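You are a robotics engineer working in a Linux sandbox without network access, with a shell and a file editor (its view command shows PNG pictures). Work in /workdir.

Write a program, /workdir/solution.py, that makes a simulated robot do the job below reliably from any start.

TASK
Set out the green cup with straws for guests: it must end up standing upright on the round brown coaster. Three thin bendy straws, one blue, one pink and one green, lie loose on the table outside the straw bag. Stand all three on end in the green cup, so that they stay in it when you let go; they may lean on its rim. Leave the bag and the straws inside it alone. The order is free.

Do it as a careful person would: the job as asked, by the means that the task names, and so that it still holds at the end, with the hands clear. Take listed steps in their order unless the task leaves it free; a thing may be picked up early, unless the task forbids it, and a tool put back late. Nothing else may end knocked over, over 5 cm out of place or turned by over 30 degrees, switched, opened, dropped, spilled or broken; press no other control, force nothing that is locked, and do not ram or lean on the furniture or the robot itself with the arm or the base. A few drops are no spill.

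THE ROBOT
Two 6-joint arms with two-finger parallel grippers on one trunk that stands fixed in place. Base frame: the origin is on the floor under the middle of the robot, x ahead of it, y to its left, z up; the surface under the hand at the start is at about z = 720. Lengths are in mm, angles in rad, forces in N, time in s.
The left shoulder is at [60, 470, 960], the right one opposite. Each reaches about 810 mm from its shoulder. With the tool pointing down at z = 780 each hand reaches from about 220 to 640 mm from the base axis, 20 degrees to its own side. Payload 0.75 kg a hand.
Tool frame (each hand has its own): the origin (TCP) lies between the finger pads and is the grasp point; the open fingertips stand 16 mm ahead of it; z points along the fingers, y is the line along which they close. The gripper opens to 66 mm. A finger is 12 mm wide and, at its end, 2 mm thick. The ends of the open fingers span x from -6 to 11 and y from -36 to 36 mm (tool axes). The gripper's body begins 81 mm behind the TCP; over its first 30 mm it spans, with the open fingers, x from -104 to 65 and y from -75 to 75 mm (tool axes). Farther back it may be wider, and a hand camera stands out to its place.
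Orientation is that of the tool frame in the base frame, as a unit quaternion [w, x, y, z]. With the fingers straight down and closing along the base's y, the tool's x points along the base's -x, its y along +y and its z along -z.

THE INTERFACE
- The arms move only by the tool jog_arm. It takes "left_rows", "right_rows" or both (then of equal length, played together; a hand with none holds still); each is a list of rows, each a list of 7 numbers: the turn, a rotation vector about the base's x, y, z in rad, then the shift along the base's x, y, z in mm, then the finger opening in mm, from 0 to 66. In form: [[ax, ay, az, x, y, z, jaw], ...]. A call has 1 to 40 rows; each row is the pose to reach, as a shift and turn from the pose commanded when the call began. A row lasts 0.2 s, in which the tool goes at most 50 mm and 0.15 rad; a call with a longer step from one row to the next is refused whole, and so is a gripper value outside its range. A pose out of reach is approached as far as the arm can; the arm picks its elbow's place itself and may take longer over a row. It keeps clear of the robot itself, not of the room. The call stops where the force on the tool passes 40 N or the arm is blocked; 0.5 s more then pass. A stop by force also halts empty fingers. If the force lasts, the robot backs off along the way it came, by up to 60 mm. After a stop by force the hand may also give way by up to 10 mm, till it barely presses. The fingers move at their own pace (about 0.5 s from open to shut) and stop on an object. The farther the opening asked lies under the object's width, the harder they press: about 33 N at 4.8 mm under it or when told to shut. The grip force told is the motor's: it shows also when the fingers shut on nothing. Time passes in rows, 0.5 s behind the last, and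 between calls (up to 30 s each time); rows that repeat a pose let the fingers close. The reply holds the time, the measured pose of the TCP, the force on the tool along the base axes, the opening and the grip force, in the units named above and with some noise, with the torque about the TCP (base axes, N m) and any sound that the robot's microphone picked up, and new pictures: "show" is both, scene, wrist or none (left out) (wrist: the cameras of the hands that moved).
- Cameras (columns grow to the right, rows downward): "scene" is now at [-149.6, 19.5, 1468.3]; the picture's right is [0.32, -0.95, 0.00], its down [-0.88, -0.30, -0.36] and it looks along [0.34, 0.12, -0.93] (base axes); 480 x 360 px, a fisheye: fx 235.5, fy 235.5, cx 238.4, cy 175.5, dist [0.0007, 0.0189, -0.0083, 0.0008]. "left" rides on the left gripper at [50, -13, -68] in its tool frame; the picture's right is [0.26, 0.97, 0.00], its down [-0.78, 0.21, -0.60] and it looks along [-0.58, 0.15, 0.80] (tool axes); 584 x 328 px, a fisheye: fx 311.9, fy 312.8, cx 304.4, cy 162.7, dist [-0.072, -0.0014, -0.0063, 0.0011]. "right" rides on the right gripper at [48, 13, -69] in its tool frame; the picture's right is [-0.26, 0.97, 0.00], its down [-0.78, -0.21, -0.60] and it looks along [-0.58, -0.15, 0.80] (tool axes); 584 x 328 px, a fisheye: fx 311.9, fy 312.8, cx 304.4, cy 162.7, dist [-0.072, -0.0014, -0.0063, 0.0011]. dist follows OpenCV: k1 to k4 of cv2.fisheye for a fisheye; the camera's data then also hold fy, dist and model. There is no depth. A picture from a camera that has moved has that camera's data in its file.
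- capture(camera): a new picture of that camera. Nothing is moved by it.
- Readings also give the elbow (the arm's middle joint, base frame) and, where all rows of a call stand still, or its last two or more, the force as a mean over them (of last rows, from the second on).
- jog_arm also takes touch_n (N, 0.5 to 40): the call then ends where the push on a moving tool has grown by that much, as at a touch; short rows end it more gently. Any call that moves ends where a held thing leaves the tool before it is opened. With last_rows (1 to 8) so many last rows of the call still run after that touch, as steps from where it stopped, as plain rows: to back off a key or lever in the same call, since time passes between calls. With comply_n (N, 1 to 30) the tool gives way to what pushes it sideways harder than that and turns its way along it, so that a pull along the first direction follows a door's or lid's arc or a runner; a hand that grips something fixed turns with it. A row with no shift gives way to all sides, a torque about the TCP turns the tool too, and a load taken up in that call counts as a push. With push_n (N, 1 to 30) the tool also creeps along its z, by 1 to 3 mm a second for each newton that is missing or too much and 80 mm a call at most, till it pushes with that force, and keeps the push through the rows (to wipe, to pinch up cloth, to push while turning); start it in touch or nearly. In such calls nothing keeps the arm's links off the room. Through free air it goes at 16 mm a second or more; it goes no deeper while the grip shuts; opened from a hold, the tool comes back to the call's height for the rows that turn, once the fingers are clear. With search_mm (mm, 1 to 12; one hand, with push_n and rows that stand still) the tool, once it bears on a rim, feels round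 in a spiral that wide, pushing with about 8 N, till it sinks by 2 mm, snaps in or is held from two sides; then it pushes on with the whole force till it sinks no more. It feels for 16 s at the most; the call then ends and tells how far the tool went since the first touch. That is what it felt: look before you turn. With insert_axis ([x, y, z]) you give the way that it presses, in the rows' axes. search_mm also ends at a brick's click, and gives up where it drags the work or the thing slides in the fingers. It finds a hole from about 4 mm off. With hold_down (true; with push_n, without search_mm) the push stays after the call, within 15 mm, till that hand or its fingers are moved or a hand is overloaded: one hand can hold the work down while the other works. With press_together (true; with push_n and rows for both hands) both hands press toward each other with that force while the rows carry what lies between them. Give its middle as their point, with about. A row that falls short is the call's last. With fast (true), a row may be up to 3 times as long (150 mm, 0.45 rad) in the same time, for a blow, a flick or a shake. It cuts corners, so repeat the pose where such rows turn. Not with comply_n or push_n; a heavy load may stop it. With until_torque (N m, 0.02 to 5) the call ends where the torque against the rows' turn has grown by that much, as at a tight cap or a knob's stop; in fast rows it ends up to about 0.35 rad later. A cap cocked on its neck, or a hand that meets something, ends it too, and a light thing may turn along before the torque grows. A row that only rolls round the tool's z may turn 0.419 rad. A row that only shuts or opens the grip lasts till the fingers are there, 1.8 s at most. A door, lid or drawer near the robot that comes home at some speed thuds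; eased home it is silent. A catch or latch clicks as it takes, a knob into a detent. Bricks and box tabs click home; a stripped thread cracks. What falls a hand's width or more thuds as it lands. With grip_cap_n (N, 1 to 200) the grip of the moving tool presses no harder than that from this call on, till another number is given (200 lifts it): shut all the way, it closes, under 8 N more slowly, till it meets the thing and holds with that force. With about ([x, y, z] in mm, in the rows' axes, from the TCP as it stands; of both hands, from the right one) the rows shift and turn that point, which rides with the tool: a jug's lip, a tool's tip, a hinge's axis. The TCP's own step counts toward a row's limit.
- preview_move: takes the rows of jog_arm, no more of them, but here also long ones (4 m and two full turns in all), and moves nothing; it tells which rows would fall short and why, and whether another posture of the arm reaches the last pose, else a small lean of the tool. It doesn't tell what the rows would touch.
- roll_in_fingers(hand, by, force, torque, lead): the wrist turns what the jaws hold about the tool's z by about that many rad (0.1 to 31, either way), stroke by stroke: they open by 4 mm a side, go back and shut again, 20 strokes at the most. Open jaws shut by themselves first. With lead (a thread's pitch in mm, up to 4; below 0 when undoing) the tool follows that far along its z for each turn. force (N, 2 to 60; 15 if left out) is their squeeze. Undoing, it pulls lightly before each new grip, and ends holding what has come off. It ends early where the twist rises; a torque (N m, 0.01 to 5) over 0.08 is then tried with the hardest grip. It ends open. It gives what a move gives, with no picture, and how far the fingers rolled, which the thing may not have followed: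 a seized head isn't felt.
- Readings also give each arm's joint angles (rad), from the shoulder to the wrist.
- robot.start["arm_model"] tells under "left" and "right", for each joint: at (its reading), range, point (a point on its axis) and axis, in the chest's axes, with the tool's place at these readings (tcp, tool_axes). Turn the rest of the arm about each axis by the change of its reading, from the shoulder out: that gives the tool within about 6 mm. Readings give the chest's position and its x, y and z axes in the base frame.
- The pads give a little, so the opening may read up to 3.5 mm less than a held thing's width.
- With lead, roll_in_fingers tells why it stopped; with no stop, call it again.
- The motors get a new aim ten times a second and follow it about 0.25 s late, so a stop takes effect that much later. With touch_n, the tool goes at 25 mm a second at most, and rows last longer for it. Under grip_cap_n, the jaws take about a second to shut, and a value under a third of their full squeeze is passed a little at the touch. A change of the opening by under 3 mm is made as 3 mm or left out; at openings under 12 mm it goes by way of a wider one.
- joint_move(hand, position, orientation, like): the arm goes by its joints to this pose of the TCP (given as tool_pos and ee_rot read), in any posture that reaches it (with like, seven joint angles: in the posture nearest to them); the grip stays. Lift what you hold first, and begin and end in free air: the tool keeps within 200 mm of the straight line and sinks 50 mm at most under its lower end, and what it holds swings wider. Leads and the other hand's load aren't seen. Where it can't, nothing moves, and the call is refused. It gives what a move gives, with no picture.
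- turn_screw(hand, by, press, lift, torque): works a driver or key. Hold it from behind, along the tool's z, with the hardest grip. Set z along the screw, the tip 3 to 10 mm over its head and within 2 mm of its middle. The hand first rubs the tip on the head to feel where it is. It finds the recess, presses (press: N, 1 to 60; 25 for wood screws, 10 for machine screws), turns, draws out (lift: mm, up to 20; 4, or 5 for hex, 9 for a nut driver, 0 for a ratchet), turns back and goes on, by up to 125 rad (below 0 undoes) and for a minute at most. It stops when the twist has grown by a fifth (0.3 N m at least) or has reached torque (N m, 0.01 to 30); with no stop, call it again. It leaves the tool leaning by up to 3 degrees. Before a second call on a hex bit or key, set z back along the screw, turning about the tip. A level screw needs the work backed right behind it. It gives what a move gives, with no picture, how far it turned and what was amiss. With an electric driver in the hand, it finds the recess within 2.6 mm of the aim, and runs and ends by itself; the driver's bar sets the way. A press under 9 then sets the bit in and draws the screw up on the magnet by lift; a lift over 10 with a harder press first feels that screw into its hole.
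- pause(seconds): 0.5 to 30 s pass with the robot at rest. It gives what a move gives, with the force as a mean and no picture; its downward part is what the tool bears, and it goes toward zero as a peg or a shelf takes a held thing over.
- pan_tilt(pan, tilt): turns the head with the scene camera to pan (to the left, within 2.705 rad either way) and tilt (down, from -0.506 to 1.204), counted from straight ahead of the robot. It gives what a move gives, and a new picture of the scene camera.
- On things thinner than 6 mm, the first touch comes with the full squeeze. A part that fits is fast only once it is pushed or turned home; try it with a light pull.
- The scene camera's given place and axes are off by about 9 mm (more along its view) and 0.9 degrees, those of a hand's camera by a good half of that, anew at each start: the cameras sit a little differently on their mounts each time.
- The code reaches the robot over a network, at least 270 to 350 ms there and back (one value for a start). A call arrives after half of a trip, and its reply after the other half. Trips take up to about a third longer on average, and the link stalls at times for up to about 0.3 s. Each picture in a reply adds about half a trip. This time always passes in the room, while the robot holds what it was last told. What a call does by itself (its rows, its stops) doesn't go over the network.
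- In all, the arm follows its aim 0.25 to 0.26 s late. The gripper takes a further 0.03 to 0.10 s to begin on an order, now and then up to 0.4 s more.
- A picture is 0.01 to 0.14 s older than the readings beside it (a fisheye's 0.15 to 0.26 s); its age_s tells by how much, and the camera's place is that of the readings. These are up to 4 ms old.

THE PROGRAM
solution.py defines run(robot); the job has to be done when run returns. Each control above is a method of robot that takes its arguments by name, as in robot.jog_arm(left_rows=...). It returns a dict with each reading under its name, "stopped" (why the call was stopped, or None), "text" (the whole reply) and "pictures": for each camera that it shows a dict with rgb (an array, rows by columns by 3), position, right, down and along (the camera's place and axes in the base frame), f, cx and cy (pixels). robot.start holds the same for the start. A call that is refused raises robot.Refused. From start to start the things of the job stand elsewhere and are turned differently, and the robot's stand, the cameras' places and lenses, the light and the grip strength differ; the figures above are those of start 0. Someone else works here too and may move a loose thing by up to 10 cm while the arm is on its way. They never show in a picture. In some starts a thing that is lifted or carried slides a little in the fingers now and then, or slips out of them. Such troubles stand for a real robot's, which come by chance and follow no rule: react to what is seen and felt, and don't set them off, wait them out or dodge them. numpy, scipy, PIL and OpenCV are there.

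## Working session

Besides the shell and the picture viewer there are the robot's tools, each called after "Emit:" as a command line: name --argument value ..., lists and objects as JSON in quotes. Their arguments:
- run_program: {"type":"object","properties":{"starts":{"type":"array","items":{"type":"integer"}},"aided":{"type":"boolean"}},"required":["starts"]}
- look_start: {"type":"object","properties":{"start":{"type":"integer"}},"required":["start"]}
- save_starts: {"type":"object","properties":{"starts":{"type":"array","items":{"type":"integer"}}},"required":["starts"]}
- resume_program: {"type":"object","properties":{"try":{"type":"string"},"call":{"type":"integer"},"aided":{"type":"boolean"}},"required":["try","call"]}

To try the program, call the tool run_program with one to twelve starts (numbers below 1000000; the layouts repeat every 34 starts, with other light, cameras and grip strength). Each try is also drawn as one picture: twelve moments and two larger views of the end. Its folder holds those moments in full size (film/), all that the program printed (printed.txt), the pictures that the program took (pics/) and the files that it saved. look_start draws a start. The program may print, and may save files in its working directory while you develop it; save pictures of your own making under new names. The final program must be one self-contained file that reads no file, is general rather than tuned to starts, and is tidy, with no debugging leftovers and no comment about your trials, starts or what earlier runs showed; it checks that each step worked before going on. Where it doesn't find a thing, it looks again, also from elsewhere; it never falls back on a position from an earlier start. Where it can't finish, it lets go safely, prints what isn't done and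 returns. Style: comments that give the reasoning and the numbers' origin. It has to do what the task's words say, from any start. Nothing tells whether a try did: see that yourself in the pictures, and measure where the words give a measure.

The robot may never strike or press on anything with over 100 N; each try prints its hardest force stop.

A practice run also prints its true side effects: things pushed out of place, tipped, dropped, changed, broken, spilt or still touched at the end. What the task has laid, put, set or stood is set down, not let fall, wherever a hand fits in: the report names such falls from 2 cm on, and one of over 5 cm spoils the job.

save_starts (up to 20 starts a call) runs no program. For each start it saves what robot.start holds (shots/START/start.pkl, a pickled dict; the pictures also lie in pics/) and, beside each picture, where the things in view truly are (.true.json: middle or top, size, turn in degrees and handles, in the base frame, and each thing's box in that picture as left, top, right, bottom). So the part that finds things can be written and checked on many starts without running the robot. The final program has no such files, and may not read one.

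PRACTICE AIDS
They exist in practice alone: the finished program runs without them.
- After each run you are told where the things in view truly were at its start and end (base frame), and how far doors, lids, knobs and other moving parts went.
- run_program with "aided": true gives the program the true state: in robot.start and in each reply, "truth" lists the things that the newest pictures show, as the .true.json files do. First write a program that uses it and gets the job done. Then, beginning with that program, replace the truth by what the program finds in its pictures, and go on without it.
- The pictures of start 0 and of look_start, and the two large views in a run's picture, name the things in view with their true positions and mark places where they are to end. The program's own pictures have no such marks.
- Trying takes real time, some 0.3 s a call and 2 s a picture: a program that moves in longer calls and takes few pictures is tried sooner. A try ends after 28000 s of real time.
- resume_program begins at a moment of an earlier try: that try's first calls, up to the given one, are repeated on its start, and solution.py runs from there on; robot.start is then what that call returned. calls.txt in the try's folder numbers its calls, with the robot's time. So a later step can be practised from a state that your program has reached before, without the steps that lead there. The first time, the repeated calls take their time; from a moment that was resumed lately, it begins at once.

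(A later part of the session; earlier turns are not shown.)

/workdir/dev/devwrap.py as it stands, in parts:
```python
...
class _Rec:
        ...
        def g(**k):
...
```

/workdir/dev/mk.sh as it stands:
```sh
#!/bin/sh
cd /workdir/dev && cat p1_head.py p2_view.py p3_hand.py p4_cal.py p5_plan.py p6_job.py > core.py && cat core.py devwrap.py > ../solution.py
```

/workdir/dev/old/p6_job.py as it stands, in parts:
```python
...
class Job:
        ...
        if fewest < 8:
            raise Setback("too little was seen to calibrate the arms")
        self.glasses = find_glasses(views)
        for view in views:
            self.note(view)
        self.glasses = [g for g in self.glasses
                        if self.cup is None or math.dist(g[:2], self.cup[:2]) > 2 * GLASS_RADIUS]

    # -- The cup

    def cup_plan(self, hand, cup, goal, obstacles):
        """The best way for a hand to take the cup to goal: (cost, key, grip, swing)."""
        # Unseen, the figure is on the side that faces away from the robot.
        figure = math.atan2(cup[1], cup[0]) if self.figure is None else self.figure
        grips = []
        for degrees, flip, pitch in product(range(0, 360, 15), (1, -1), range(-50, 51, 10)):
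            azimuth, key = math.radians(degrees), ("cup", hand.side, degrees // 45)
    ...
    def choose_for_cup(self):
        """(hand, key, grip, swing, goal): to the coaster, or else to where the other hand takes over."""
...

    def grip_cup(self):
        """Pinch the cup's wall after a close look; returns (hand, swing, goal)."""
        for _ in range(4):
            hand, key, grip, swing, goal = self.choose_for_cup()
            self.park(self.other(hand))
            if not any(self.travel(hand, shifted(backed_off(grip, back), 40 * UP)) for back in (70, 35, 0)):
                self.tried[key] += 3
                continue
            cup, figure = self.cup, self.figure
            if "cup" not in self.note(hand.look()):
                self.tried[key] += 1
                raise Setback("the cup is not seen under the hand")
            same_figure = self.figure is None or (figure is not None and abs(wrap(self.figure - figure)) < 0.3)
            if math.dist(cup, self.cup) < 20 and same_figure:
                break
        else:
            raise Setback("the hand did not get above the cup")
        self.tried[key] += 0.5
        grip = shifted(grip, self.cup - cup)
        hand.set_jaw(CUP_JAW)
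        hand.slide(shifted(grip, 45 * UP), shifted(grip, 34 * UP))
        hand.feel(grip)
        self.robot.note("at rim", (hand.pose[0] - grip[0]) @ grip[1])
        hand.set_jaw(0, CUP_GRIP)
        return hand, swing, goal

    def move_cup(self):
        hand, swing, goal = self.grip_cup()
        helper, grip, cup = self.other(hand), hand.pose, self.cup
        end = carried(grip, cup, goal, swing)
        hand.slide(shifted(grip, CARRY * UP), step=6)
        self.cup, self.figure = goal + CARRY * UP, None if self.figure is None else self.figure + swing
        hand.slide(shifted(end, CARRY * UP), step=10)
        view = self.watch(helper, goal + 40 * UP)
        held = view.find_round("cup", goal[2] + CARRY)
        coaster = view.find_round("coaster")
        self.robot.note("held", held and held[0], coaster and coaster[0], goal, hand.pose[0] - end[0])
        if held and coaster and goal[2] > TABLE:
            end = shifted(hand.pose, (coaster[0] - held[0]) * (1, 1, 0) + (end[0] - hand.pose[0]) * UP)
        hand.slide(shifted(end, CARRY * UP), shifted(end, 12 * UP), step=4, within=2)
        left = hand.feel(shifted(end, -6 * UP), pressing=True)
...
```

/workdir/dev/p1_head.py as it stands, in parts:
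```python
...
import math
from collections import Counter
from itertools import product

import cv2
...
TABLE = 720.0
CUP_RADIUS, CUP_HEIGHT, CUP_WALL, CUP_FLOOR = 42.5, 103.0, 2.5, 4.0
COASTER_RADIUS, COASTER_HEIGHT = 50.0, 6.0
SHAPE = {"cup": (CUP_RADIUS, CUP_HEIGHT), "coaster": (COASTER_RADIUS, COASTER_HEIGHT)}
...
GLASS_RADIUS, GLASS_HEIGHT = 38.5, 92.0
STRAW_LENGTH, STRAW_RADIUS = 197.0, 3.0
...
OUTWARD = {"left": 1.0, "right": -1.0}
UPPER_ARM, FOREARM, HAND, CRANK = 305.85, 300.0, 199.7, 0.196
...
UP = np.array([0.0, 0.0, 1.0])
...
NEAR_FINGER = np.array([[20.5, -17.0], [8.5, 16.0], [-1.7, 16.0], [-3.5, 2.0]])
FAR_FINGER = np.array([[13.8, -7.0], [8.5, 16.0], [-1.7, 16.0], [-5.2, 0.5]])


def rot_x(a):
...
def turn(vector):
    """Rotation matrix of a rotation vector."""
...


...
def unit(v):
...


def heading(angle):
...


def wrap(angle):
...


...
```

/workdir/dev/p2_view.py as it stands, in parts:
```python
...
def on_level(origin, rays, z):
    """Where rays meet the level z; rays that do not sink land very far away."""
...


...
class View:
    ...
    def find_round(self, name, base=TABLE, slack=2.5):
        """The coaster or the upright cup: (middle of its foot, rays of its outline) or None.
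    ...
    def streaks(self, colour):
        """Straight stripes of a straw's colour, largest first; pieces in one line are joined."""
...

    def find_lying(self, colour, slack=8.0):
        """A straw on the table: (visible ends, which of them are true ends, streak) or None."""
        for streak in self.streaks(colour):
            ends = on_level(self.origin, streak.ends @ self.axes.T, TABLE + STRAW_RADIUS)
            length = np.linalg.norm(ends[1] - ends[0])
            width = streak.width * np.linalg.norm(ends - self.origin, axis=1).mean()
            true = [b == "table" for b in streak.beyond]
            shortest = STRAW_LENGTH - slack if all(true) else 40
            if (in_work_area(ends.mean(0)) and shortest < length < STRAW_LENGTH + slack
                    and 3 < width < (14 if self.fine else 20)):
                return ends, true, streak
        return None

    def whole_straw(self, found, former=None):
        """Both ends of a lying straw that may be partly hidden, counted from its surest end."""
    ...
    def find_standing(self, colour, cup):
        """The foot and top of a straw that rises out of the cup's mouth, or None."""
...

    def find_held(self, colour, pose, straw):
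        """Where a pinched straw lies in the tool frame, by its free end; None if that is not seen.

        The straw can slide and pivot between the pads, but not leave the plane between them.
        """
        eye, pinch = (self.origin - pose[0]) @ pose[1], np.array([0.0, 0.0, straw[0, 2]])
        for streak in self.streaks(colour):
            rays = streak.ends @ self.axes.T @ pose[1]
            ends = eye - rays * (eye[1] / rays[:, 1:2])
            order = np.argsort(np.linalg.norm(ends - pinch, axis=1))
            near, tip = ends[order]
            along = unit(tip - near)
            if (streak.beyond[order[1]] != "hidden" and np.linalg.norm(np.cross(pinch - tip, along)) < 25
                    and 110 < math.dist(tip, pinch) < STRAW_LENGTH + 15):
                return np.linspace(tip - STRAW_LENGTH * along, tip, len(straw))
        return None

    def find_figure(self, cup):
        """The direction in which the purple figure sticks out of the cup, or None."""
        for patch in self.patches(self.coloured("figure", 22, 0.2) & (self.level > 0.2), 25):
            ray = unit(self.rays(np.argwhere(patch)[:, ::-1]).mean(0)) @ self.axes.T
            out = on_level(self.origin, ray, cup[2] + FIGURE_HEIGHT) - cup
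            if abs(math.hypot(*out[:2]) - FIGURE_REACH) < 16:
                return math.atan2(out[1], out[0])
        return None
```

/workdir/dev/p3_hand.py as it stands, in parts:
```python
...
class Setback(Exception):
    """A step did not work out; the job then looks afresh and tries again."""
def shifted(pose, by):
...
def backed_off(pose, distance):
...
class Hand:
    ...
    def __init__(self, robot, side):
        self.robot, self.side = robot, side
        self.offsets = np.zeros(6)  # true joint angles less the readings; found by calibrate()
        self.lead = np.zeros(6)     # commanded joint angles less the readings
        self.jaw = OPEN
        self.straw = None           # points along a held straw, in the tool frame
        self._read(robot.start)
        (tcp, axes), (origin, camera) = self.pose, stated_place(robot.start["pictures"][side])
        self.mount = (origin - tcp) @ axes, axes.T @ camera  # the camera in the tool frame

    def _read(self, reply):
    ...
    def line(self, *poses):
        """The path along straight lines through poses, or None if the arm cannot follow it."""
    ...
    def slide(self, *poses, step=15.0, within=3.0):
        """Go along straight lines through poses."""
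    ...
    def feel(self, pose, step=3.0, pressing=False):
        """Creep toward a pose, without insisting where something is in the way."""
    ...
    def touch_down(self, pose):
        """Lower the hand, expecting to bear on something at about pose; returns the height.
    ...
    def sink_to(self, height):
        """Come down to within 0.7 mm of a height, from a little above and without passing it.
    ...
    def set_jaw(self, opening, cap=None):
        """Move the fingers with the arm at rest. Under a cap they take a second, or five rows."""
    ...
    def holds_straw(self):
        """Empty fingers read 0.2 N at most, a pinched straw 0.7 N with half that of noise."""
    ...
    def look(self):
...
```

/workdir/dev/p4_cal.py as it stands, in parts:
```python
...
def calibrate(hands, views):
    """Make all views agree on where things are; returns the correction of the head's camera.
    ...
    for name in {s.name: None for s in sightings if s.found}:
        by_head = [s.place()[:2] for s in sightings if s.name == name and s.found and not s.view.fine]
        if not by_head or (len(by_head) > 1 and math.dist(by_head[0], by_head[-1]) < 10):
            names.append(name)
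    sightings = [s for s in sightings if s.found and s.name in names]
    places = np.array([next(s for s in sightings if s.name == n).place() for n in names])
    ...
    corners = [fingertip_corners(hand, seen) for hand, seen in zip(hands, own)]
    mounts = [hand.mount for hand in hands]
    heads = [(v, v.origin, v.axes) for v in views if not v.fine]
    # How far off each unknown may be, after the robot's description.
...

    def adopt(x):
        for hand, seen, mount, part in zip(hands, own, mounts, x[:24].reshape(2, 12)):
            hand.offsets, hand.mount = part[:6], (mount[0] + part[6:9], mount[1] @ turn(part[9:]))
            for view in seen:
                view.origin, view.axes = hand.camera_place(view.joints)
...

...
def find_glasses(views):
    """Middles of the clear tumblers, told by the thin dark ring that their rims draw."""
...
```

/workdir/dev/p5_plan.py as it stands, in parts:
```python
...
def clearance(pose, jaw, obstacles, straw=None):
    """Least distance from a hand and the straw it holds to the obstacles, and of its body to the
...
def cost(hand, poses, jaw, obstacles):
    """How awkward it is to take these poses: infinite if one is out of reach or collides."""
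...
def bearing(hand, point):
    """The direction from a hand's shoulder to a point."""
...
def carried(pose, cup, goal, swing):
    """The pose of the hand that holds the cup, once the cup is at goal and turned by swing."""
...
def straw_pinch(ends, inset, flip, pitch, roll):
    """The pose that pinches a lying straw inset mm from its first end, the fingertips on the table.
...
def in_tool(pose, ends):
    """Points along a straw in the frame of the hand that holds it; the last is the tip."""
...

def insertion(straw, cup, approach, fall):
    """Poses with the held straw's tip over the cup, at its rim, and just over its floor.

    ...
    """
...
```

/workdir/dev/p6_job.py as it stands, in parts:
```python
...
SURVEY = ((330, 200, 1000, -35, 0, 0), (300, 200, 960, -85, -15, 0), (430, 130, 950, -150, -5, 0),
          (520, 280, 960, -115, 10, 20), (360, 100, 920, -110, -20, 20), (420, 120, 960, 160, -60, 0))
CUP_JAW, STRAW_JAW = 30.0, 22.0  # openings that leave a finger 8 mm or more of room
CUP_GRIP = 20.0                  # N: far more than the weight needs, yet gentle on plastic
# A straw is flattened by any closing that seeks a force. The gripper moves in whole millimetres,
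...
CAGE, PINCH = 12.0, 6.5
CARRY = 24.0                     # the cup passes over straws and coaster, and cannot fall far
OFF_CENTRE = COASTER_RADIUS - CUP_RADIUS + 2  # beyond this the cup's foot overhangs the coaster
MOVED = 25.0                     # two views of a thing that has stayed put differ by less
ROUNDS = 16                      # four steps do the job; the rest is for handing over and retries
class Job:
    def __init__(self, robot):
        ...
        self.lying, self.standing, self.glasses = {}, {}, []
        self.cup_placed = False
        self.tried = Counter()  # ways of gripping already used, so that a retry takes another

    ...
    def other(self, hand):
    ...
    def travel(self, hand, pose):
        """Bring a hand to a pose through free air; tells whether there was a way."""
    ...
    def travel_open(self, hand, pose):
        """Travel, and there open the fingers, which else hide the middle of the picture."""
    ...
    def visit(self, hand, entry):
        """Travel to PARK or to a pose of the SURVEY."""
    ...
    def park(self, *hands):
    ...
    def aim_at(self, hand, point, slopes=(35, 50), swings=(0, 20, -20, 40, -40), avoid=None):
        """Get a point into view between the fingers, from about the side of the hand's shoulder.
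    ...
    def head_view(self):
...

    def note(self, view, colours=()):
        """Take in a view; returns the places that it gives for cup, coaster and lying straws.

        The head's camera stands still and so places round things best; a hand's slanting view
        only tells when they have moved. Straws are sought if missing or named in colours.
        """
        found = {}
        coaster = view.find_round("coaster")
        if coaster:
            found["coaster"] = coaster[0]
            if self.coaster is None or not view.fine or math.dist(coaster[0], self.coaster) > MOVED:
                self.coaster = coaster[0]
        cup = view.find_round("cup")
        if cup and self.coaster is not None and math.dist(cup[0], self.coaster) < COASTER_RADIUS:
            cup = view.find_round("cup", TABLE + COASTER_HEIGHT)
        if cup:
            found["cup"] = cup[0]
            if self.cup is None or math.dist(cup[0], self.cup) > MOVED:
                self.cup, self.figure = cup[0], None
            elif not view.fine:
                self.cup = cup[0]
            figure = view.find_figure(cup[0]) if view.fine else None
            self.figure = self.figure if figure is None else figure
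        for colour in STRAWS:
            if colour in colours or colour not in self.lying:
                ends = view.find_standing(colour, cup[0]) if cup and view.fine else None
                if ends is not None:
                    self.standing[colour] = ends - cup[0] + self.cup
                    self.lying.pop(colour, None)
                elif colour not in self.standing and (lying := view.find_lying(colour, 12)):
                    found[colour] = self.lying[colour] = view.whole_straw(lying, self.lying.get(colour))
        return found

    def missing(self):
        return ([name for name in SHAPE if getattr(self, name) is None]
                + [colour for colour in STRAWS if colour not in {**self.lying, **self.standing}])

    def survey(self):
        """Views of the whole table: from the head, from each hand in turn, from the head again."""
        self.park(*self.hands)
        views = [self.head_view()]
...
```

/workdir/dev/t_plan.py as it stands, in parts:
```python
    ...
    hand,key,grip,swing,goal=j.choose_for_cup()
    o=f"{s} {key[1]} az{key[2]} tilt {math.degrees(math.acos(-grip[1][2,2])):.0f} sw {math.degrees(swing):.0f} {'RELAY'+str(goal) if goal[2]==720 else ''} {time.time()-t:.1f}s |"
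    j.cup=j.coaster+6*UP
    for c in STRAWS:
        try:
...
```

```bash
cd /workdir/dev; python3 - <<'EOF'
s=open('p2_view.py').read()
a=s.index('    def find_held('); b=s.index('    def find_figure(')
s=s[:a]+'''    def find_held(self, colour, pose):
        """The direction, in the tool frame, of the long part of a pinched straw, or None.

        The straw can pivot between the pads, but not leave the plane between them.
        """
        eye = (self.origin - pose[0]) @ pose[1]
        for streak in self.streaks(colour):
            rays = streak.ends @ self.axes.T @ pose[1]
            near, far = sorted(eye - rays * (eye[1] / rays[:, 1:2]) - PADS, key=np.linalg.norm)
            along = unit(far - near)
            if np.linalg.norm(np.cross(near, along)) < 25 and 60 < math.dist(near, far) < 1.3 * STRAW_LENGTH:
                return along
        return None

'''+s[b:]
s=s.replace('''    def find_lying(self, colour, slack=8.0):
        """A straw on the table: (visible ends, which of them are true ends, streak) or None."""
        for streak in self.streaks(colour):
            ends = on_level(self.origin, streak.ends @ self.axes.T, TABLE + STRAW_RADIUS)
''','''    def find_lying(self, colour, slack, cup=None):
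        """A straw on the table: (visible ends, which of them are true ends, streak) or None."""
        for streak in self.streaks(colour):
            rays = streak.ends @ self.axes.T
            if cup is not None:  # what ends in the cup's mouth may be standing in it
                mouth = on_level(self.origin, rays, cup[2] + CUP_HEIGHT) - cup
                if np.linalg.norm(mouth[:, :2], axis=1).min() < CUP_RADIUS + 15:
                    continue
            ends = on_level(self.origin, rays, TABLE + STRAW_RADIUS)
''')
open('p2_view.py','w').write(s)

s=open('p1_head.py').read()
s=s.replace('''FAR_FINGER = np.array([[13.8, -7.0], [8.5, 16.0], [-1.7, 16.0], [-5.2, 0.5]])
''','''FAR_FINGER = np.array([[13.8, -7.0], [8.5, 16.0], [-1.7, 16.0], [-5.2, 0.5]])
PADS = np.array([3.4, 0.0, 14.0])  # where the fingertips hold a straw, in the tool frame
''')
open('p1_head.py','w').write(s)

s=open('p3_hand.py').read()
s=s.replace('''        self.mount = (origin - tcp) @ axes, axes.T @ camera  # the camera in the tool frame
''','''        # The camera's place and axes in the tool frame; calibrate() improves on the stated ones.
        self.mount = self.stated_mount = (origin - tcp) @ axes, axes.T @ camera
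''')
open('p3_hand.py','w').write(s)
s=open('p4_cal.py').read()
s=s.replace("mounts = [hand.mount for hand in hands]\n    heads","heads").replace('''        for hand, seen, mount, part in zip(hands, own, mounts, x[:24].reshape(2, 12)):
            hand.offsets, hand.mount = part[:6], (mount[0] + part[6:9], mount[1] @ turn(part[9:]))
''','''        for hand, seen, part in zip(hands, own, x[:24].reshape(2, 12)):
            place, axes = hand.stated_mount
            hand.offsets, hand.mount = part[:6], (place + part[6:9], axes @ turn(part[9:]))
''')
open('p4_cal.py','w').write(s)

s=open('p5_plan.py').read()
a=s.index('def insertion('); 
s=s[:a]+'''def holding(straw, tip, along, approach):
    """The pose that has the held straw point along to tip, the fingers along approach."""
    def frame(axis, hint):
        square = unit(hint - (hint @ axis) * axis)
        return np.c_[axis, square, np.cross(axis, square)]

    axes = frame(along, approach) @ frame(unit(straw[-1] - straw[0]), UP).T
    return tip - axes @ straw[-1], axes


def insertion(straw, cup, approach, fall):
    """Poses with the straw's tip over the cup, at its rim and at its floor, then with it let go.

    The fingers point toward approach and the straw's top toward fall. Leaning by 24 degrees with
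    the tip 20 mm off the middle, it passes the rim 24 mm off the middle on the other side: clear
    of both walls, and with little left to sink until it rests on the rim.
    """
    lean = math.radians(24)
    along = -math.cos(lean) * UP - math.sin(lean) * heading(fall)
    poses = [holding(straw, cup + way * heading(fall) + height * UP, along, heading(approach))
             for way, height in ((0, CUP_HEIGHT + 40), (0, CUP_HEIGHT), (-20, CUP_FLOOR + 3))]
    return poses + [backed_off(poses[-1], 60)]

'''
open('p5_plan.py','w').write(s)

s=open('p6_job.py').read()
a=s.index('    def note(self'); old=open('old/p6_job.py').read()
cup=old[old.index('    # -- The cup'):old.index('    def grip_cup')]
s=s[:a]+'''    def note(self, view, colours=()):
        """Take in a view; returns the places that it gives for the things that it shows.

        The head's camera stands still and so places round things best; a hand's slanting view
        only tells when they have moved. Of straws known to lie, only colours are looked for.
        """
        found = {}
        if coaster := view.find_round("coaster"):
            found["coaster"] = coaster[0]
            if self.coaster is None or not view.fine or math.dist(coaster[0], self.coaster) > MOVED:
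                self.coaster = coaster[0]
        cup = view.find_round("cup")
        if cup and self.coaster is not None and math.dist(cup[0], self.coaster) < COASTER_RADIUS:
            cup = view.find_round("cup", TABLE + COASTER_HEIGHT)
        if cup:
            found["cup"] = cup[0]
            if self.cup is None or math.dist(cup[0], self.cup) > MOVED:
                self.cup, self.figure, self.cup_placed = cup[0], None, False
            elif not view.fine:
                self.cup = cup[0]
            if view.fine and (figure := view.find_figure(cup[0])) is not None:
                self.figure = figure
        for colour in (c for c in STRAWS if c in colours or c not in self.lying):
            if cup and view.fine and (ends := view.find_standing(colour, cup[0])) is not None:
                found[colour] = self.standing[colour] = ends - cup[0] + self.cup
                self.lying.pop(colour, None)
            elif lying := view.find_lying(colour, 12, found.get("cup", self.cup)):
                found[colour] = self.lying[colour] = view.whole_straw(lying, self.lying.get(colour))
                self.standing.pop(colour, None)
        return found

    def survey(self):
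        """Views of the whole table: from the head, from each hand in turn, from the head again."""
        self.park(*self.hands)
        views = [self.head_view()]
        for hand in self.hands:
            views += [hand.look() for entry in SURVEY if self.visit(hand, entry)]
            self.park(hand)
        return views + [self.head_view()]

    def prepare(self):
        """Calibrate the arms and the cameras, and find the things."""
        self.robot.pan_tilt(pan=0.0, tilt=0.9)  # the middle of the picture on the middle of the table
        self.head_error = np.zeros(3), np.eye(3)
        views = self.survey()
        self.head_error, fewest = calibrate(self.hands, views)
        if fewest < 8:
            raise Setback("too little was seen to calibrate the arms")
        for view in views:
            self.note(view, STRAWS)
        self.glasses = [g for g in find_glasses(views)
                        if self.cup is None or math.dist(g[:2], self.cup[:2]) > 2 * GLASS_RADIUS]
        self.calibrated = True

    def ever_wider_views(self):
        """Batches of views: of the cup from three pairs of places, then of the whole table."""
        for slopes, swings in (((35, 50), (0, 20, -20, 40, -40)), ((50, 35), (-35, 35)), ((60, 50), (35, 0))):
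            if self.cup is not None:
                hands = sorted(self.hands, key=lambda hand: math.dist(hand.pose[0], self.cup))
                hands = [h for h in hands if self.aim_at(h, self.cup + CUP_HEIGHT * UP, slopes, swings)]
                yield [hand.look() for hand in hands] + [self.head_view()]
        yield self.survey()

    def inspect(self):
        """See how far the job has come. A straw can hide another and a hand the coaster's edge,
        so the looking goes on until all is accounted for."""
        unseen, offsets = {*SHAPE, *STRAWS} - set(self.lying), []
        for views in self.ever_wider_views():
            for view in views:
                found = self.note(view)
                unseen -= set(found)
                # Taken within one view, the difference is free of that view's error.
                if view.fine and "cup" in found and "coaster" in found:
                    offsets.append(found["cup"] - found["coaster"])
            if not unseen:
                break
        self.standing = {c: ends for c, ends in self.standing.items() if c not in unseen}
        if "cup" in unseen:
            self.cup = None
        if self.cup is None or self.coaster is None:
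            self.cup_placed = False
            return
        off = math.hypot(*np.median(offsets or [self.cup - self.coaster], axis=0)[:2])
        self.robot.note("inspect", unseen, off, np.array(offsets)[:, :2] if offsets else 0, self.cup, list(self.standing), list(self.lying))
        # A cup that was passed once, or put right twice, is not taken up again for a few mm.
        self.cup_placed = off < OFF_CENTRE * (2 if self.cup_placed or self.tried["placing"] > 2 else 1)

'''+cup+'''    def grip_cup(self):
        """Pinch the cup's wall after a close look; returns (hand, cup, swing, goal)."""
        for _ in range(4):
            hand, key, grip, swing, goal = self.choose_for_cup()
            self.park(self.other(hand))
            hovers = [shifted(backed_off(grip, back), 40 * UP) for back in (70, 35, 0)]
            if not any(self.travel_open(hand, pose) for pose in hovers):
                self.tried[key] += 3
                continue
            planned, figure = self.cup, self.figure
            cup = self.note(hand.look()).get("cup")
            if cup is None:
                self.tried[key] += 1
                raise Setback("the cup is not seen under the hand")
            same_figure = self.figure is None or (figure is not None and abs(wrap(self.figure - figure)) < 0.3)
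            if math.dist(cup, planned) < MOVED and same_figure:
                break
        else:
            raise Setback("the hand did not get above the cup")
        self.tried[key] += 0.5
        grip = shifted(grip, cup - planned)
        hand.set_jaw(CUP_JAW)
        hand.slide(shifted(grip, 45 * UP), shifted(grip, 34 * UP))
        hand.look()
        hand.feel(grip)
        self.robot.note("at rim", hand.side, (hand.pose[0] - grip[0]) @ grip[1])
        if hand.pose[0][2] > grip[0][2] + 8:
            raise Setback("the fingers did not pass the cup's rim")
        hand.set_jaw(0, CUP_GRIP)
        if not 1.5 < hand.width < 12:
            raise Setback("the fingers missed the cup's wall")
        return hand, cup, swing, goal

    def move_cup(self):
        """Carry the cup low over the table, centre it by the other hand's view, and set it down."""
        hand, cup, swing, goal = self.grip_cup()
        helper, grip = self.other(hand), hand.pose
        end, self.cup_placed = carried(grip, cup, goal, swing), False
        try:
            hand.slide(shifted(grip, CARRY * UP), step=6)
            hand.slide(shifted(end, CARRY * UP), step=10)
            self.cup, self.figure = goal, None if self.figure is None else self.figure + swing
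            for _ in range(3):
                if goal[2] == TABLE or not self.aim_at(helper, self.cup + 40 * UP):
                    break
                view = helper.look()
                held = view.find_round("cup", goal[2] + hand.pose[0][2] - end[0][2])
                coaster = view.find_round("coaster")
                self.robot.note("held", held and held[0], coaster and coaster[0], self.cup, hand.pose[0] - end[0])
                if not coaster or (not held and math.dist(coaster[0], self.cup) < MOVED):
                    break
                shift = (coaster[0] - (held[0] if held else self.cup)) * (1, 1, 0)
                end = np.r_[(hand.pose[0] + shift)[:2], end[0][2]], end[1]
                if np.linalg.norm(shift) < MOVED:
                    break
                self.cup, self.coaster = self.cup + shift, coaster[0]
                hand.slide(shifted(end, CARRY * UP), step=10)
            hand.slide(shifted(end, CARRY * UP), shifted(end, 12 * UP), step=4, within=2)
            self.tried["placing"] += 1
        except (Setback, self.robot.Refused):
            # Whatever went wrong, a cup that is still held is set down where it is.
            end = np.r_[hand.pose[0][:2], grip[0][2] + TABLE - cup[2]], hand.pose[1]
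            self.cup = np.r_[(end[0] + end[1] @ ((cup - grip[0]) @ grip[1]))[:2], TABLE]
            raise
        finally:
            if hand.width > 1.5:
                hand.touch_down(shifted(end, -2 * UP))
            self.robot.note("set down", hand.width, hand.pose[0] - end[0])
            hand.set_jaw(CUP_JAW, NO_CAP)
        hand.slide(shifted(hand.pose, 50 * UP), step=8, within=8)

    # -- The straws

    def insertion_plans(self, hand, straw):
        """Ways to put a held straw into the cup, best first: (cost, approach, fall)."""
        obstacles, plans = self.obstacles(), []
        taken = [math.atan2(*(top - foot)[1::-1]) for foot, top in self.standing.values()]
        for swing, fall in product(np.radians(range(-75, 76, 15)), np.radians(range(-180, 180, 30))):
            approach = bearing(hand, self.cup) + swing
            over, _, down, clear = insertion(straw, self.cup, approach, fall)
            # Swung toward the middle, the hand would stand in the way of the one that watches; held
            # level, it comes near the glasses. Straws are best left fanned out, away from the arms.
            price = (cost(hand, [over, down, clear], STRAW_JAW, obstacles)
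                     + 0.3 * abs(swing) + 1.5 * max(0, swing * OUTWARD[hand.side])
                     + 2 * max(0, 0.3 + down[1][2, 2]) + 1 - math.cos(fall)
                     + sum(max(0, 1 - abs(wrap(fall - a)) / 0.7) for a in taken))
            plans.append((price, approach, fall))
        return sorted(p for p in plans if p[0] < math.inf)

    def choose_for_straw(self, colour):
        """The easiest pinch: (cost, hand, key, which end, way of pinching, whether to hand over)."""
        obstacles, pinches = self.obstacles(colour), []
        for hand, order, flip, pitch, inset, roll in product(
                self.hands, (1, -1), (1, -1), (0, 15, 30), (25, 50), (0, 5, -5, 10, -10, 15, -15)):
            key, way = (colour, hand.side, order, flip), (inset, flip, math.radians(pitch), math.radians(roll))
            grip = straw_pinch(self.lying[colour][::order], *way)
            price = cost(hand, [grip, backed_off(grip, 60)], STRAW_JAW, obstacles)
            price += (roll / 7) ** 2 + (pitch / 35) ** 2 + inset / 40 + self.tried[key]
            pinches.append((price, hand, key, order, way))
        best, onward = (math.inf,), {}
        for price, hand, key, order, way in sorted(pinches, key=lambda p: p[0]):
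            if price >= best[0]:
                break
            ends, hold = self.lying[colour][::order], (hand.side, *way[:3])
            grip = straw_pinch(ends, *way)
            if hold not in onward:
                plans = self.insertion_plans(hand, in_tool(grip, ends))
                # Laying the straw down for the other hand counts as a very awkward insertion.
                onward[hold] = min((plans[0][0] if plans else math.inf, False),
                                   (6 + 6 * self.tried[colour, "handed over"], True))
            if price + onward[hold][0] < best[0] and hand.line(backed_off(grip, 60), shifted(grip, -12 * UP)):
                best = (price + onward[hold][0], hand, key, order, way, onward[hold][1])
        return best

    def find_under(self, hand, colour, expected):
        """The ends of the straw under a hand, in the order of the expected ones."""
        ends = self.note(hand.look(), STRAWS).get(colour)
        if ends is None or colour not in self.lying:
            self.lying.pop(colour, None)
            raise Setback(f"the {colour} straw is not seen under the hand")
        return min(ends, ends[::-1], key=lambda e: math.dist(e[0], expected[0]))

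    def grip_straw(self, colour):
        """Take up a lying straw after a look from above and another from close by.

        Returns the hand that holds it and whether that is to hand it over.
        """
        for _ in range(4):
            plan = self.choose_for_straw(colour)
            if plan[0] == math.inf:
                raise Setback(f"no hand can take the {colour} straw")
            _, hand, key, order, way, hand_over = plan
            planned = self.lying[colour][::order]
            self.park(self.other(hand))
            hovers = [backed_off(straw_pinch(planned, *way), back) for back in (90, 120, 60)]
            if not any(self.travel_open(hand, pose) for pose in hovers):
                self.tried[key] += 3
                continue
            self.tried[key] += 0.3
            ends = self.find_under(hand, colour, planned)
            if np.abs(ends - planned).max() > MOVED:
                continue
            hand.set_jaw(STRAW_JAW)
            hand.feel(backed_off(straw_pinch(ends, *way), 35), 8)
            former, ends = ends, self.find_under(hand, colour, ends)
            self.robot.note("pinch", colour, hand.side, np.round(way, 2), hand_over, (former - planned)[0], (ends - former)[0])
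            if math.dist(ends[0], former[0]) < 12:
                break
        else:
            raise Setback(f"the hand did not get above the {colour} straw")
        self.tried[key] += 0.7
        grip = straw_pinch(ends, *way)
        self.pinch(hand, grip, abs(math.sin(way[3])))
        hand.straw, lying = in_tool(shifted(grip, 1.3 * UP), ends), self.lying.pop(colour)
        hand.slide(backed_off(grip, 45), step=6, within=8)
        if not hand.holds_straw():
            self.lying[colour] = lying
            raise Setback(f"the fingers missed the {colour} straw")
        return hand, hand_over

    def pinch(self, hand, grip, slant):
        """Close on a straw with the fingertips below its middle, yet free of the table.

        Rubbing on the table would throw off the opening, which has to be right to 0.2 mm. So the
        table is felt for first, and then the fingers are shut in the air, which zeroes their count.
        Where the hand leans sideways by slant, closing lifts the lower finger, and the hand follows.
        """
        hand.feel(shifted(grip, 14 * UP))
        table = hand.touch_down(grip)
        self.robot.note("touch", table - grip[0][2], ((hand.pose[0] - grip[0]) @ grip[1])[1], hand.width)
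        grip = np.r_[grip[0][:2], table], grip[1]
        for gap in (1.2, 1.6, 2.0):
            hand.slide(shifted(grip, 18 * UP), step=3, within=7)
            hand.set_jaw(0)
            hand.set_jaw(CAGE)
            free = hand.width
            hand.set_jaw(STRAW_JAW)
            hand.feel(shifted(grip, 5 * UP))
            hand.sink_to(table + gap)
            hand.set_jaw(CAGE)
            hand.sink_to(table + gap - slant * (STRAW_JAW - CAGE) / 2)
            self.robot.note("cage", hand.pose[0][2] - table, ((hand.pose[0] - grip[0]) @ grip[1])[1], hand.width, free)
            if abs(hand.width - free) < 0.15:
                hand.set_jaw(PINCH)
                return
            hand.set_jaw(STRAW_JAW)
        raise Setback("the fingers do not close freely round the straw")

    def lay_down(self, hand, colour):
        """Lay the held straw where both hands reach, its free end toward the other hand."""
        obstacles, options = self.obstacles(), []
        for x, y, swing in product(range(280, 481, 40), range(-80, 81, 40), np.radians(range(-60, 61, 30))):
            along = heading(swing - OUTWARD[hand.side] * math.pi / 2)
            ends = np.array([x, y, TABLE + STRAW_RADIUS]) + np.outer((-0.5, 0.5), STRAW_LENGTH * along)
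            pose = holding(hand.straw, ends[1] + 4 * UP, along, -UP)
            gaps = np.linalg.norm(obstacles[:, None, :2] - np.linspace(*ends, 20)[:, :2], axis=2)
            room = (gaps.min(1) - obstacles[:, 3]).min()
            price = cost(hand, [pose, backed_off(pose, 60)], STRAW_JAW, obstacles)
            if room > 10 and price < math.inf:
                options.append((price + math.hypot(x - 350, y) / 100 + abs(swing) + 40 / room, pose, ends))
        for _, pose, ends in sorted(options, key=lambda o: o[0])[:8]:
            if self.travel(hand, backed_off(pose, 60)):
                hand.feel(backed_off(pose, 15), 6)
                hand.feel(pose)
                self.lying[colour] = ends
                self.release(hand, backed_off(pose, 60))
                return
        raise Setback(f"there is no room to lay the {colour} straw down")

    @staticmethod
    def release(hand, clear):
        hand.set_jaw(STRAW_JAW)
        hand.straw = None
        hand.slide(clear, step=8, within=10)

    def over_cup(self, hand, colour):
        """Bring the held straw over the cup and have the other hand's camera check on both.

        Returns the poses of the insertion.
        """
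        helper = self.other(hand)
        for last in (False, False, True):
            for _, approach, fall in self.insertion_plans(hand, hand.straw)[:12]:
                poses = insertion(hand.straw, self.cup, approach, fall)
                if hand.line(*poses) and self.travel(hand, poses[0]):
                    break
            else:
                raise Setback("no way leads over the cup")
            self.robot.note("over", math.degrees(approach - bearing(hand, self.cup)), math.degrees(fall), hand.pose[0] - poses[0][0])
            if last or not self.aim_at(helper, self.cup + (CUP_HEIGHT + 30) * UP, avoid=approach):
                return poses
            view = helper.look()
            cup, along = view.find_round("cup", self.cup[2]), view.find_held(colour, hand.pose)
            if along is None and not hand.holds_straw():
                raise Setback(f"the {colour} straw has slipped out")
            pivot = np.zeros(3) if along is None else np.cross(unit(hand.straw[-1] - hand.straw[0]), along)
            self.robot.note("watched", along is not None, np.degrees(pivot[1]), cup and cup[0] - self.cup)
            if cup and math.dist(cup[0], self.cup) > MOVED:
                self.cup, self.cup_placed = cup[0], False
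            elif np.linalg.norm(pivot) > 0.06:  # 10 mm at the tip
                hand.straw = PADS + (hand.straw - PADS) @ turn(pivot).T
            else:
                return poses
            self.park(helper)

    def move_straw(self, colour):
        """Stand a straw in the cup, or lay it within reach of the hand that can."""
        hand, hand_over = self.grip_straw(colour)
        try:
            poses = None if hand_over else self.over_cup(hand, colour)
        except (Setback, self.robot.Refused):
            if hand.holds_straw():
                self.lay_down(hand, colour)
            raise
        if hand_over:
            self.tried[colour, "handed over"] += 1
            self.lay_down(hand, colour)
            return
        over, rim, down, clear = poses
        try:
            hand.slide(over, rim, down, step=8, within=5)
            self.other(hand).look()
        finally:  # opening is also the gentlest way out for a straw that is caught in the cup
            self.standing[colour] = hand.straw[[-1, 0]] @ down[1].T + down[0]
            self.release(hand, clear)

    # -- The whole

    def undone(self):
        """What is left to do, in words."""
        return ([] if self.cup_placed else ["the cup is not on the coaster"]) + [
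            f"the {colour} straw is not in the cup" for colour in STRAWS if colour not in self.standing]

    def step(self):
        """Do the next thing: the cup first, as it is easier to grip empty, then the easiest straw."""
        if self.cup is None or self.coaster is None:
            raise Setback("the cup or the coaster is not found")
        if not self.cup_placed:
            self.move_cup()
        elif self.lying:
            self.move_straw(min(self.lying, key=lambda colour: self.choose_for_straw(colour)[0]))
        else:
            raise Setback("a straw is not found")

    def let_go(self):
        """Open the fingers and lift the hands clear of whatever they were working on."""
        for hand in self.hands:
            with suppress(Setback, self.robot.Refused):
                if hand.straw is not None and hand.holds_straw():
                    room = clearance(hand.pose, hand.jaw, self.obstacles(), hand.straw)
                    hand.feel(shifted(hand.pose, -max(0, room - 10) * UP), 8)
            hand.straw = None
            with suppress(Setback, self.robot.Refused):
                hand.set_jaw(max(hand.jaw, STRAW_JAW), NO_CAP)
                if hand.pose[0][2] < TABLE + CUP_HEIGHT + 30:
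                    hand.slide(shifted(hand.pose, 55 * UP), step=8, within=10)


def run(robot):
    job, setbacks = Job(robot), Counter()
    for rounds_left in reversed(range(ROUNDS)):
        try:
            if job.calibrated:
                job.inspect()
            else:
                job.prepare()
            if not job.undone() or not rounds_left or max(setbacks.values(), default=0) >= 5:
                break
            job.step()
        except (Setback, robot.Refused) as setback:
            print(f"Setback: {setback}")
            setbacks[str(setback)] += 1
            job.let_go()
    with suppress(Setback, robot.Refused):
        job.park(*job.hands)
    print("Not done: " + "; ".join(job.undone()) if job.undone() else "Done.")
'''
s=s.replace("        self.cup_placed = False\n        self.tried","        self.calibrated = self.cup_placed = False\n        self.tried")
s=s.replace("CUP_GRIP = 20.0                  # N: far more than the weight needs, yet gentle on plastic","CUP_GRIP, NO_CAP = 20.0, 200.0   # N: far more than the weight needs, yet gentle on plastic")
open('p6_job.py','w').write(s)
s=open('p1_head.py').read().replace("from collections import Counter\n","from collections import Counter\nfrom contextlib import suppress\n"); open('p1_head.py','w').write(s)

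s=open('t_plan.py').read(); a=s.index("    for c in STRAWS:")
s=s[:a]+'''    while j.lying:
        P={c:j.choose_for_straw(c) for c in j.lying}; c=min(P,key=lambda c:P[c][0])
        if P[c][0]==math.inf: o+=' IMPOSSIBLE'; break
        p,hand,key,order,way,ho=P[c]; ends=j.lying.pop(c)[::order]; st=in_tool(straw_pinch(ends,*way),ends)
        o+=f" {p:.1f}{hand.side[0]} i{way[0]} p{math.degrees(way[2]):.0f} r{math.degrees(way[3]):.0f}"
        if ho:
            o+=' HAND'; j.tried[c,'handed over']+=1; hand.straw=st; j.travel=lambda *a:True; hand.feel=lambda *a:0; j.release=lambda *a:0
            j.lay_down(hand,c); hand.straw=None; o+=' %d,%d |'%tuple(j.lying[c].mean(0)[:2]); continue
        q,a,d=j.insertion_plans(hand,st)[0]
        o+=f" c{q:.1f} sw{math.degrees(a-bearing(hand,j.cup)):.0f} f{math.degrees(d):.0f} |"
        f=j.cup+4*UP-36*heading(d); j.standing[c]=np.array([f,f+197*(.8*UP+.6*heading(d))])
    print(o,f'{time.time()-t:.0f}s',flush=True)
'''
s=s.replace(" az{key[2]}","").replace("{key[1]}","{key[1][0]}").replace(" {time.time()-t:.1f}s |"," |").replace("'RELAY'+str(goal)","'RELAY'")
open('t_plan.py','w').write(s)
EOF
./mk.sh; (OMP_NUM_THREADS=1 python3 t_plan.py $(seq 0 16) > o1.txt 2>&1 & OMP_NUM_THREADS=1 python3 t_plan.py $(seq 17 33) > o2.txt 2>&1; wait); cat o1.txt o2.txt
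```

```text
0 l tilt 20 sw 0  | 1.0l i25 p0 r0 c0.3 sw-30 f-30 | 2.4r i25 p30 r0 c1.0 sw15 f-60 | 3.3r i25 p0 r5 c1.9 sw-15 f90 | 6s
1 l tilt 30 sw -15  | 1.2l i25 p15 r0 c0.4 sw-15 f30 | 1.6r i25 p0 r0 c0.9 sw15 f0 | 2.1l i25 p0 r0 c1.4 sw-30 f-90 | 3s
2 l tilt 40 sw 0  | 0.9l i25 p15 r0 c0.1 sw-15 f0 | 1.8l i25 p30 r0 c0.5 sw-15 f30 | 1.7r i25 p15 r0 c0.9 sw30 f-30 | 6s
3 l tilt 30 sw 0  | 1.3l i25 p15 r0 c0.2 sw-15 f30 | 2.9r i25 p15 r0 c2.1 sw15 f-60 | 3.7r i25 p15 r0 c2.8 sw30 f-180 | 6s
4 l tilt 40 sw -45  | 1.4l i25 p0 r0 c0.3 sw-30 f-30 | 2.1l i25 p15 r-5 c0.3 sw-15 f0 | 3.0r i25 p30 r0 c1.6 sw15 f-60 | 5s
5 l tilt 40 sw -15  | 1.5l i25 p0 r0 c0.9 sw-15 f0 | 2.0l i25 p15 r0 c0.5 sw-15 f30 | 2.3r i25 p30 r0 c0.8 sw15 f-60 | 7s
6 l tilt 30 sw 0  | 0.9r i25 p15 r0 c0.1 sw15 f0 | 2.0l i25 p0 r0 c1.4 sw-30 f-90 | 3.1r i50 p0 r0 c1.8 sw-15 f60 | 3s
7 l tilt 10 sw 0  | 0.9l i25 p15 r0 c0.1 sw-15 f0 | 1.8l i25 p30 r0 c0.5 sw-15 f30 | 3.9l i25 p15 r-10 c0.7 sw-30 f-60 | 7s
8 r tilt 30 sw -15  | 0.9r i25 p0 r0 c0.3 sw30 f30 | 1.0r i25 p15 r0 c0.2 sw15 f-30 | 3.0r i25 p15 r-5 c1.1 sw30 f60 | 4s
9 l tilt 50 sw 0  | 1.0r i25 p0 r0 c0.4 sw30 f30 | 1.1r i25 p15 r0 c0.3 sw15 f0 | 2.5l i25 p30 r0 c1.0 sw-15 f60 | 3s
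10 l tilt 30 sw -45  | 1.1l i25 p15 r0 c0.3 sw-15 f30 | 2.8r i25 p15 r5 c0.8 sw15 f-30 | 2.4l i25 p30 r0 c0.9 sw-15 f60 | 6s
11 l tilt 50 sw -30  | 0.9r i25 p0 r0 c0.3 sw30 f30 | 2.3l i25 p30 r0 c1.0 sw-15 f60 | 3.0l i25 p0 r0 c2.3 sw-30 f-120 | 7s
12 l tilt 10 sw 0 RELAY | 0.9r i25 p0 r0 c0.3 sw30 f30 | 1.0r i25 p15 r0 c0.2 sw15 f-30 | 2.2r i25 p15 r0 c1.2 sw45 f90 | 5s
13 l tilt 40 sw 0  | 1.1l i25 p15 r0 c0.3 sw-15 f0 | 2.8r i25 p0 r0 c1.6 sw30 f90 | 1.5r i25 p15 r0 c0.7 sw15 f-30 | 6s
14 r tilt 40 sw -30  | 1.0r i25 p15 r0 c0.2 sw15 f-30 | 1.5r i25 p0 r0 c0.9 sw30 f60 | 2.2r i25 p30 r0 c0.8 sw15 f-60 | 5s
15 l tilt 40 sw -45  | 0.9r i25 p15 r0 c0.1 sw15 f0 | 2.3r i25 p0 r0 c1.2 sw30 f60 | 3.0l i25 p0 r0 c2.3 sw-30 f-120 | 4s
16 l tilt 10 sw 0 RELAY | 0.9r i25 p0 r0 c0.3 sw30 f30 | 3.4l i25 p30 r0 c2.0 sw-15 f90 | 4.1r i25 p30 r-5 c0.2 sw15 f-30 | 4s
17 l tilt 40 sw 0  | 1.6r i25 p0 r0 c0.5 sw30 f30 | 2.6l i25 p30 r0 c1.3 sw-15 f60 | 4.5r i25 p15 r-10 c0.3 sw15 f0 | 5s
18 l tilt 40 sw -30  | 1.3l i25 p15 r0 c0.1 sw-15 f0 | 2.1l i25 p0 r0 c1.2 sw-45 f-90 | 2.6l i25 p15 r-5 c0.9 sw-30 f30 | 4s
19 l tilt 40 sw 60  | 1.2r i25 p15 r0 c0.1 sw15 f0 | 1.6r i25 p15 r0 c0.7 sw30 f60 | 3.3l i25 p15 r0 c2.4 sw-45 f-180 | 5s
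20 l tilt 40 sw 15  | 0.9r i25 p15 r0 c0.1 sw15 f0 | 2.2r i25 p15 r-5 c0.8 sw30 f60 | 3.1r i25 p0 r-5 c1.7 sw45 f90 | 7s
21 r tilt 40 sw 0  | 0.9r i25 p0 r0 c0.3 sw30 f30 | 1.0r i25 p15 r0 c0.2 sw15 f-30 | 2.0r i25 p0 r0 c1.2 sw30 f60 | 4s
22 l tilt 40 sw 0  | 1.0r i25 p15 r0 c0.1 sw15 f0 | 1.7l i25 p15 r0 c0.9 sw-15 f30 | 2.1r i25 p30 r0 c0.5 sw15 f-30 | 5s
23 l tilt 30 sw -15  | 1.2l i25 p15 r0 c0.4 sw-15 f30 | 1.2r i25 p15 r0 c0.4 sw15 f-30 | 2.7l i25 p0 r0 c1.6 sw-30 f-90 | 6s
24 l tilt 40 sw -15  | 1.6l i25 p15 r0 c0.8 sw-15 f30 | 2.4l i25 p0 r0 c1.8 sw-45 f-120 | 2.8l i25 p30 r0 c0.8 sw-15 f60 | 5s
25 l tilt 40 sw 15  | 1.2l i25 p15 r0 c0.4 sw-15 f30 | 1.4r i25 p15 r0 c0.4 sw15 f-30 | 2.1r i25 p0 r0 c1.4 sw30 f90 | 8s
26 l tilt 30 sw 0  | 0.9l i25 p15 r0 c0.1 sw-15 f0 | 2.0r i25 p0 r0 c1.4 sw30 f90 | 1.9r i25 p30 r0 c0.5 sw15 f-30 | 7s
27 l tilt 40 sw -30  | 0.9l i25 p15 r0 c0.1 sw-15 f0 | 1.5l i25 p15 r0 c0.7 sw-15 f30 | 2.3r i25 p0 r0 c1.6 sw30 f90 | 6s
28 l tilt 20 sw -30 RELAY | 1.0r i25 p15 r0 c0.2 sw15 f-30 | 1.6r i25 p0 r0 c1.0 sw30 f60 | 5.2l i25 p15 r0 c3.6 sw-30 f-180 | 6s
29 r tilt 50 sw -30  | 1.0r i25 p15 r0 c0.2 sw15 f-30 | 1.9r i25 p0 r0 c1.3 sw-15 f60 | 2.7r i25 p30 r0 c0.8 sw15 f-60 | 5s
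30 l tilt 30 sw -15  | 0.9r i25 p15 r0 c0.1 sw15 f0 | 2.0l i25 p0 r0 c1.4 sw-30 f-90 | 4.0r i25 p30 r5 c1.5 sw15 f-30 | 4s
31 l tilt 20 sw 0  | 1.1l i25 p15 r0 c0.1 sw-15 f0 | 1.6r i25 p15 r0 c0.8 sw15 f-30 | 2.0r i25 p0 r0 c1.4 sw30 f90 | 5s
32 l tilt 40 sw 0  | 1.2r i25 p0 r0 c0.5 sw30 f0 | 1.5l i25 p15 r0 c0.7 sw-15 f30 | 2.0r i25 p0 r0 c1.4 sw30 f90 | 6s
33 l tilt 40 sw -45  | 1.3l i25 p15 r0 c0.5 sw-15 f30 | 2.3r i25 p30 r0 c0.2 sw15 f-30 | 2.0r i25 p0 r0 c1.4 sw30 f60 | 5s
```

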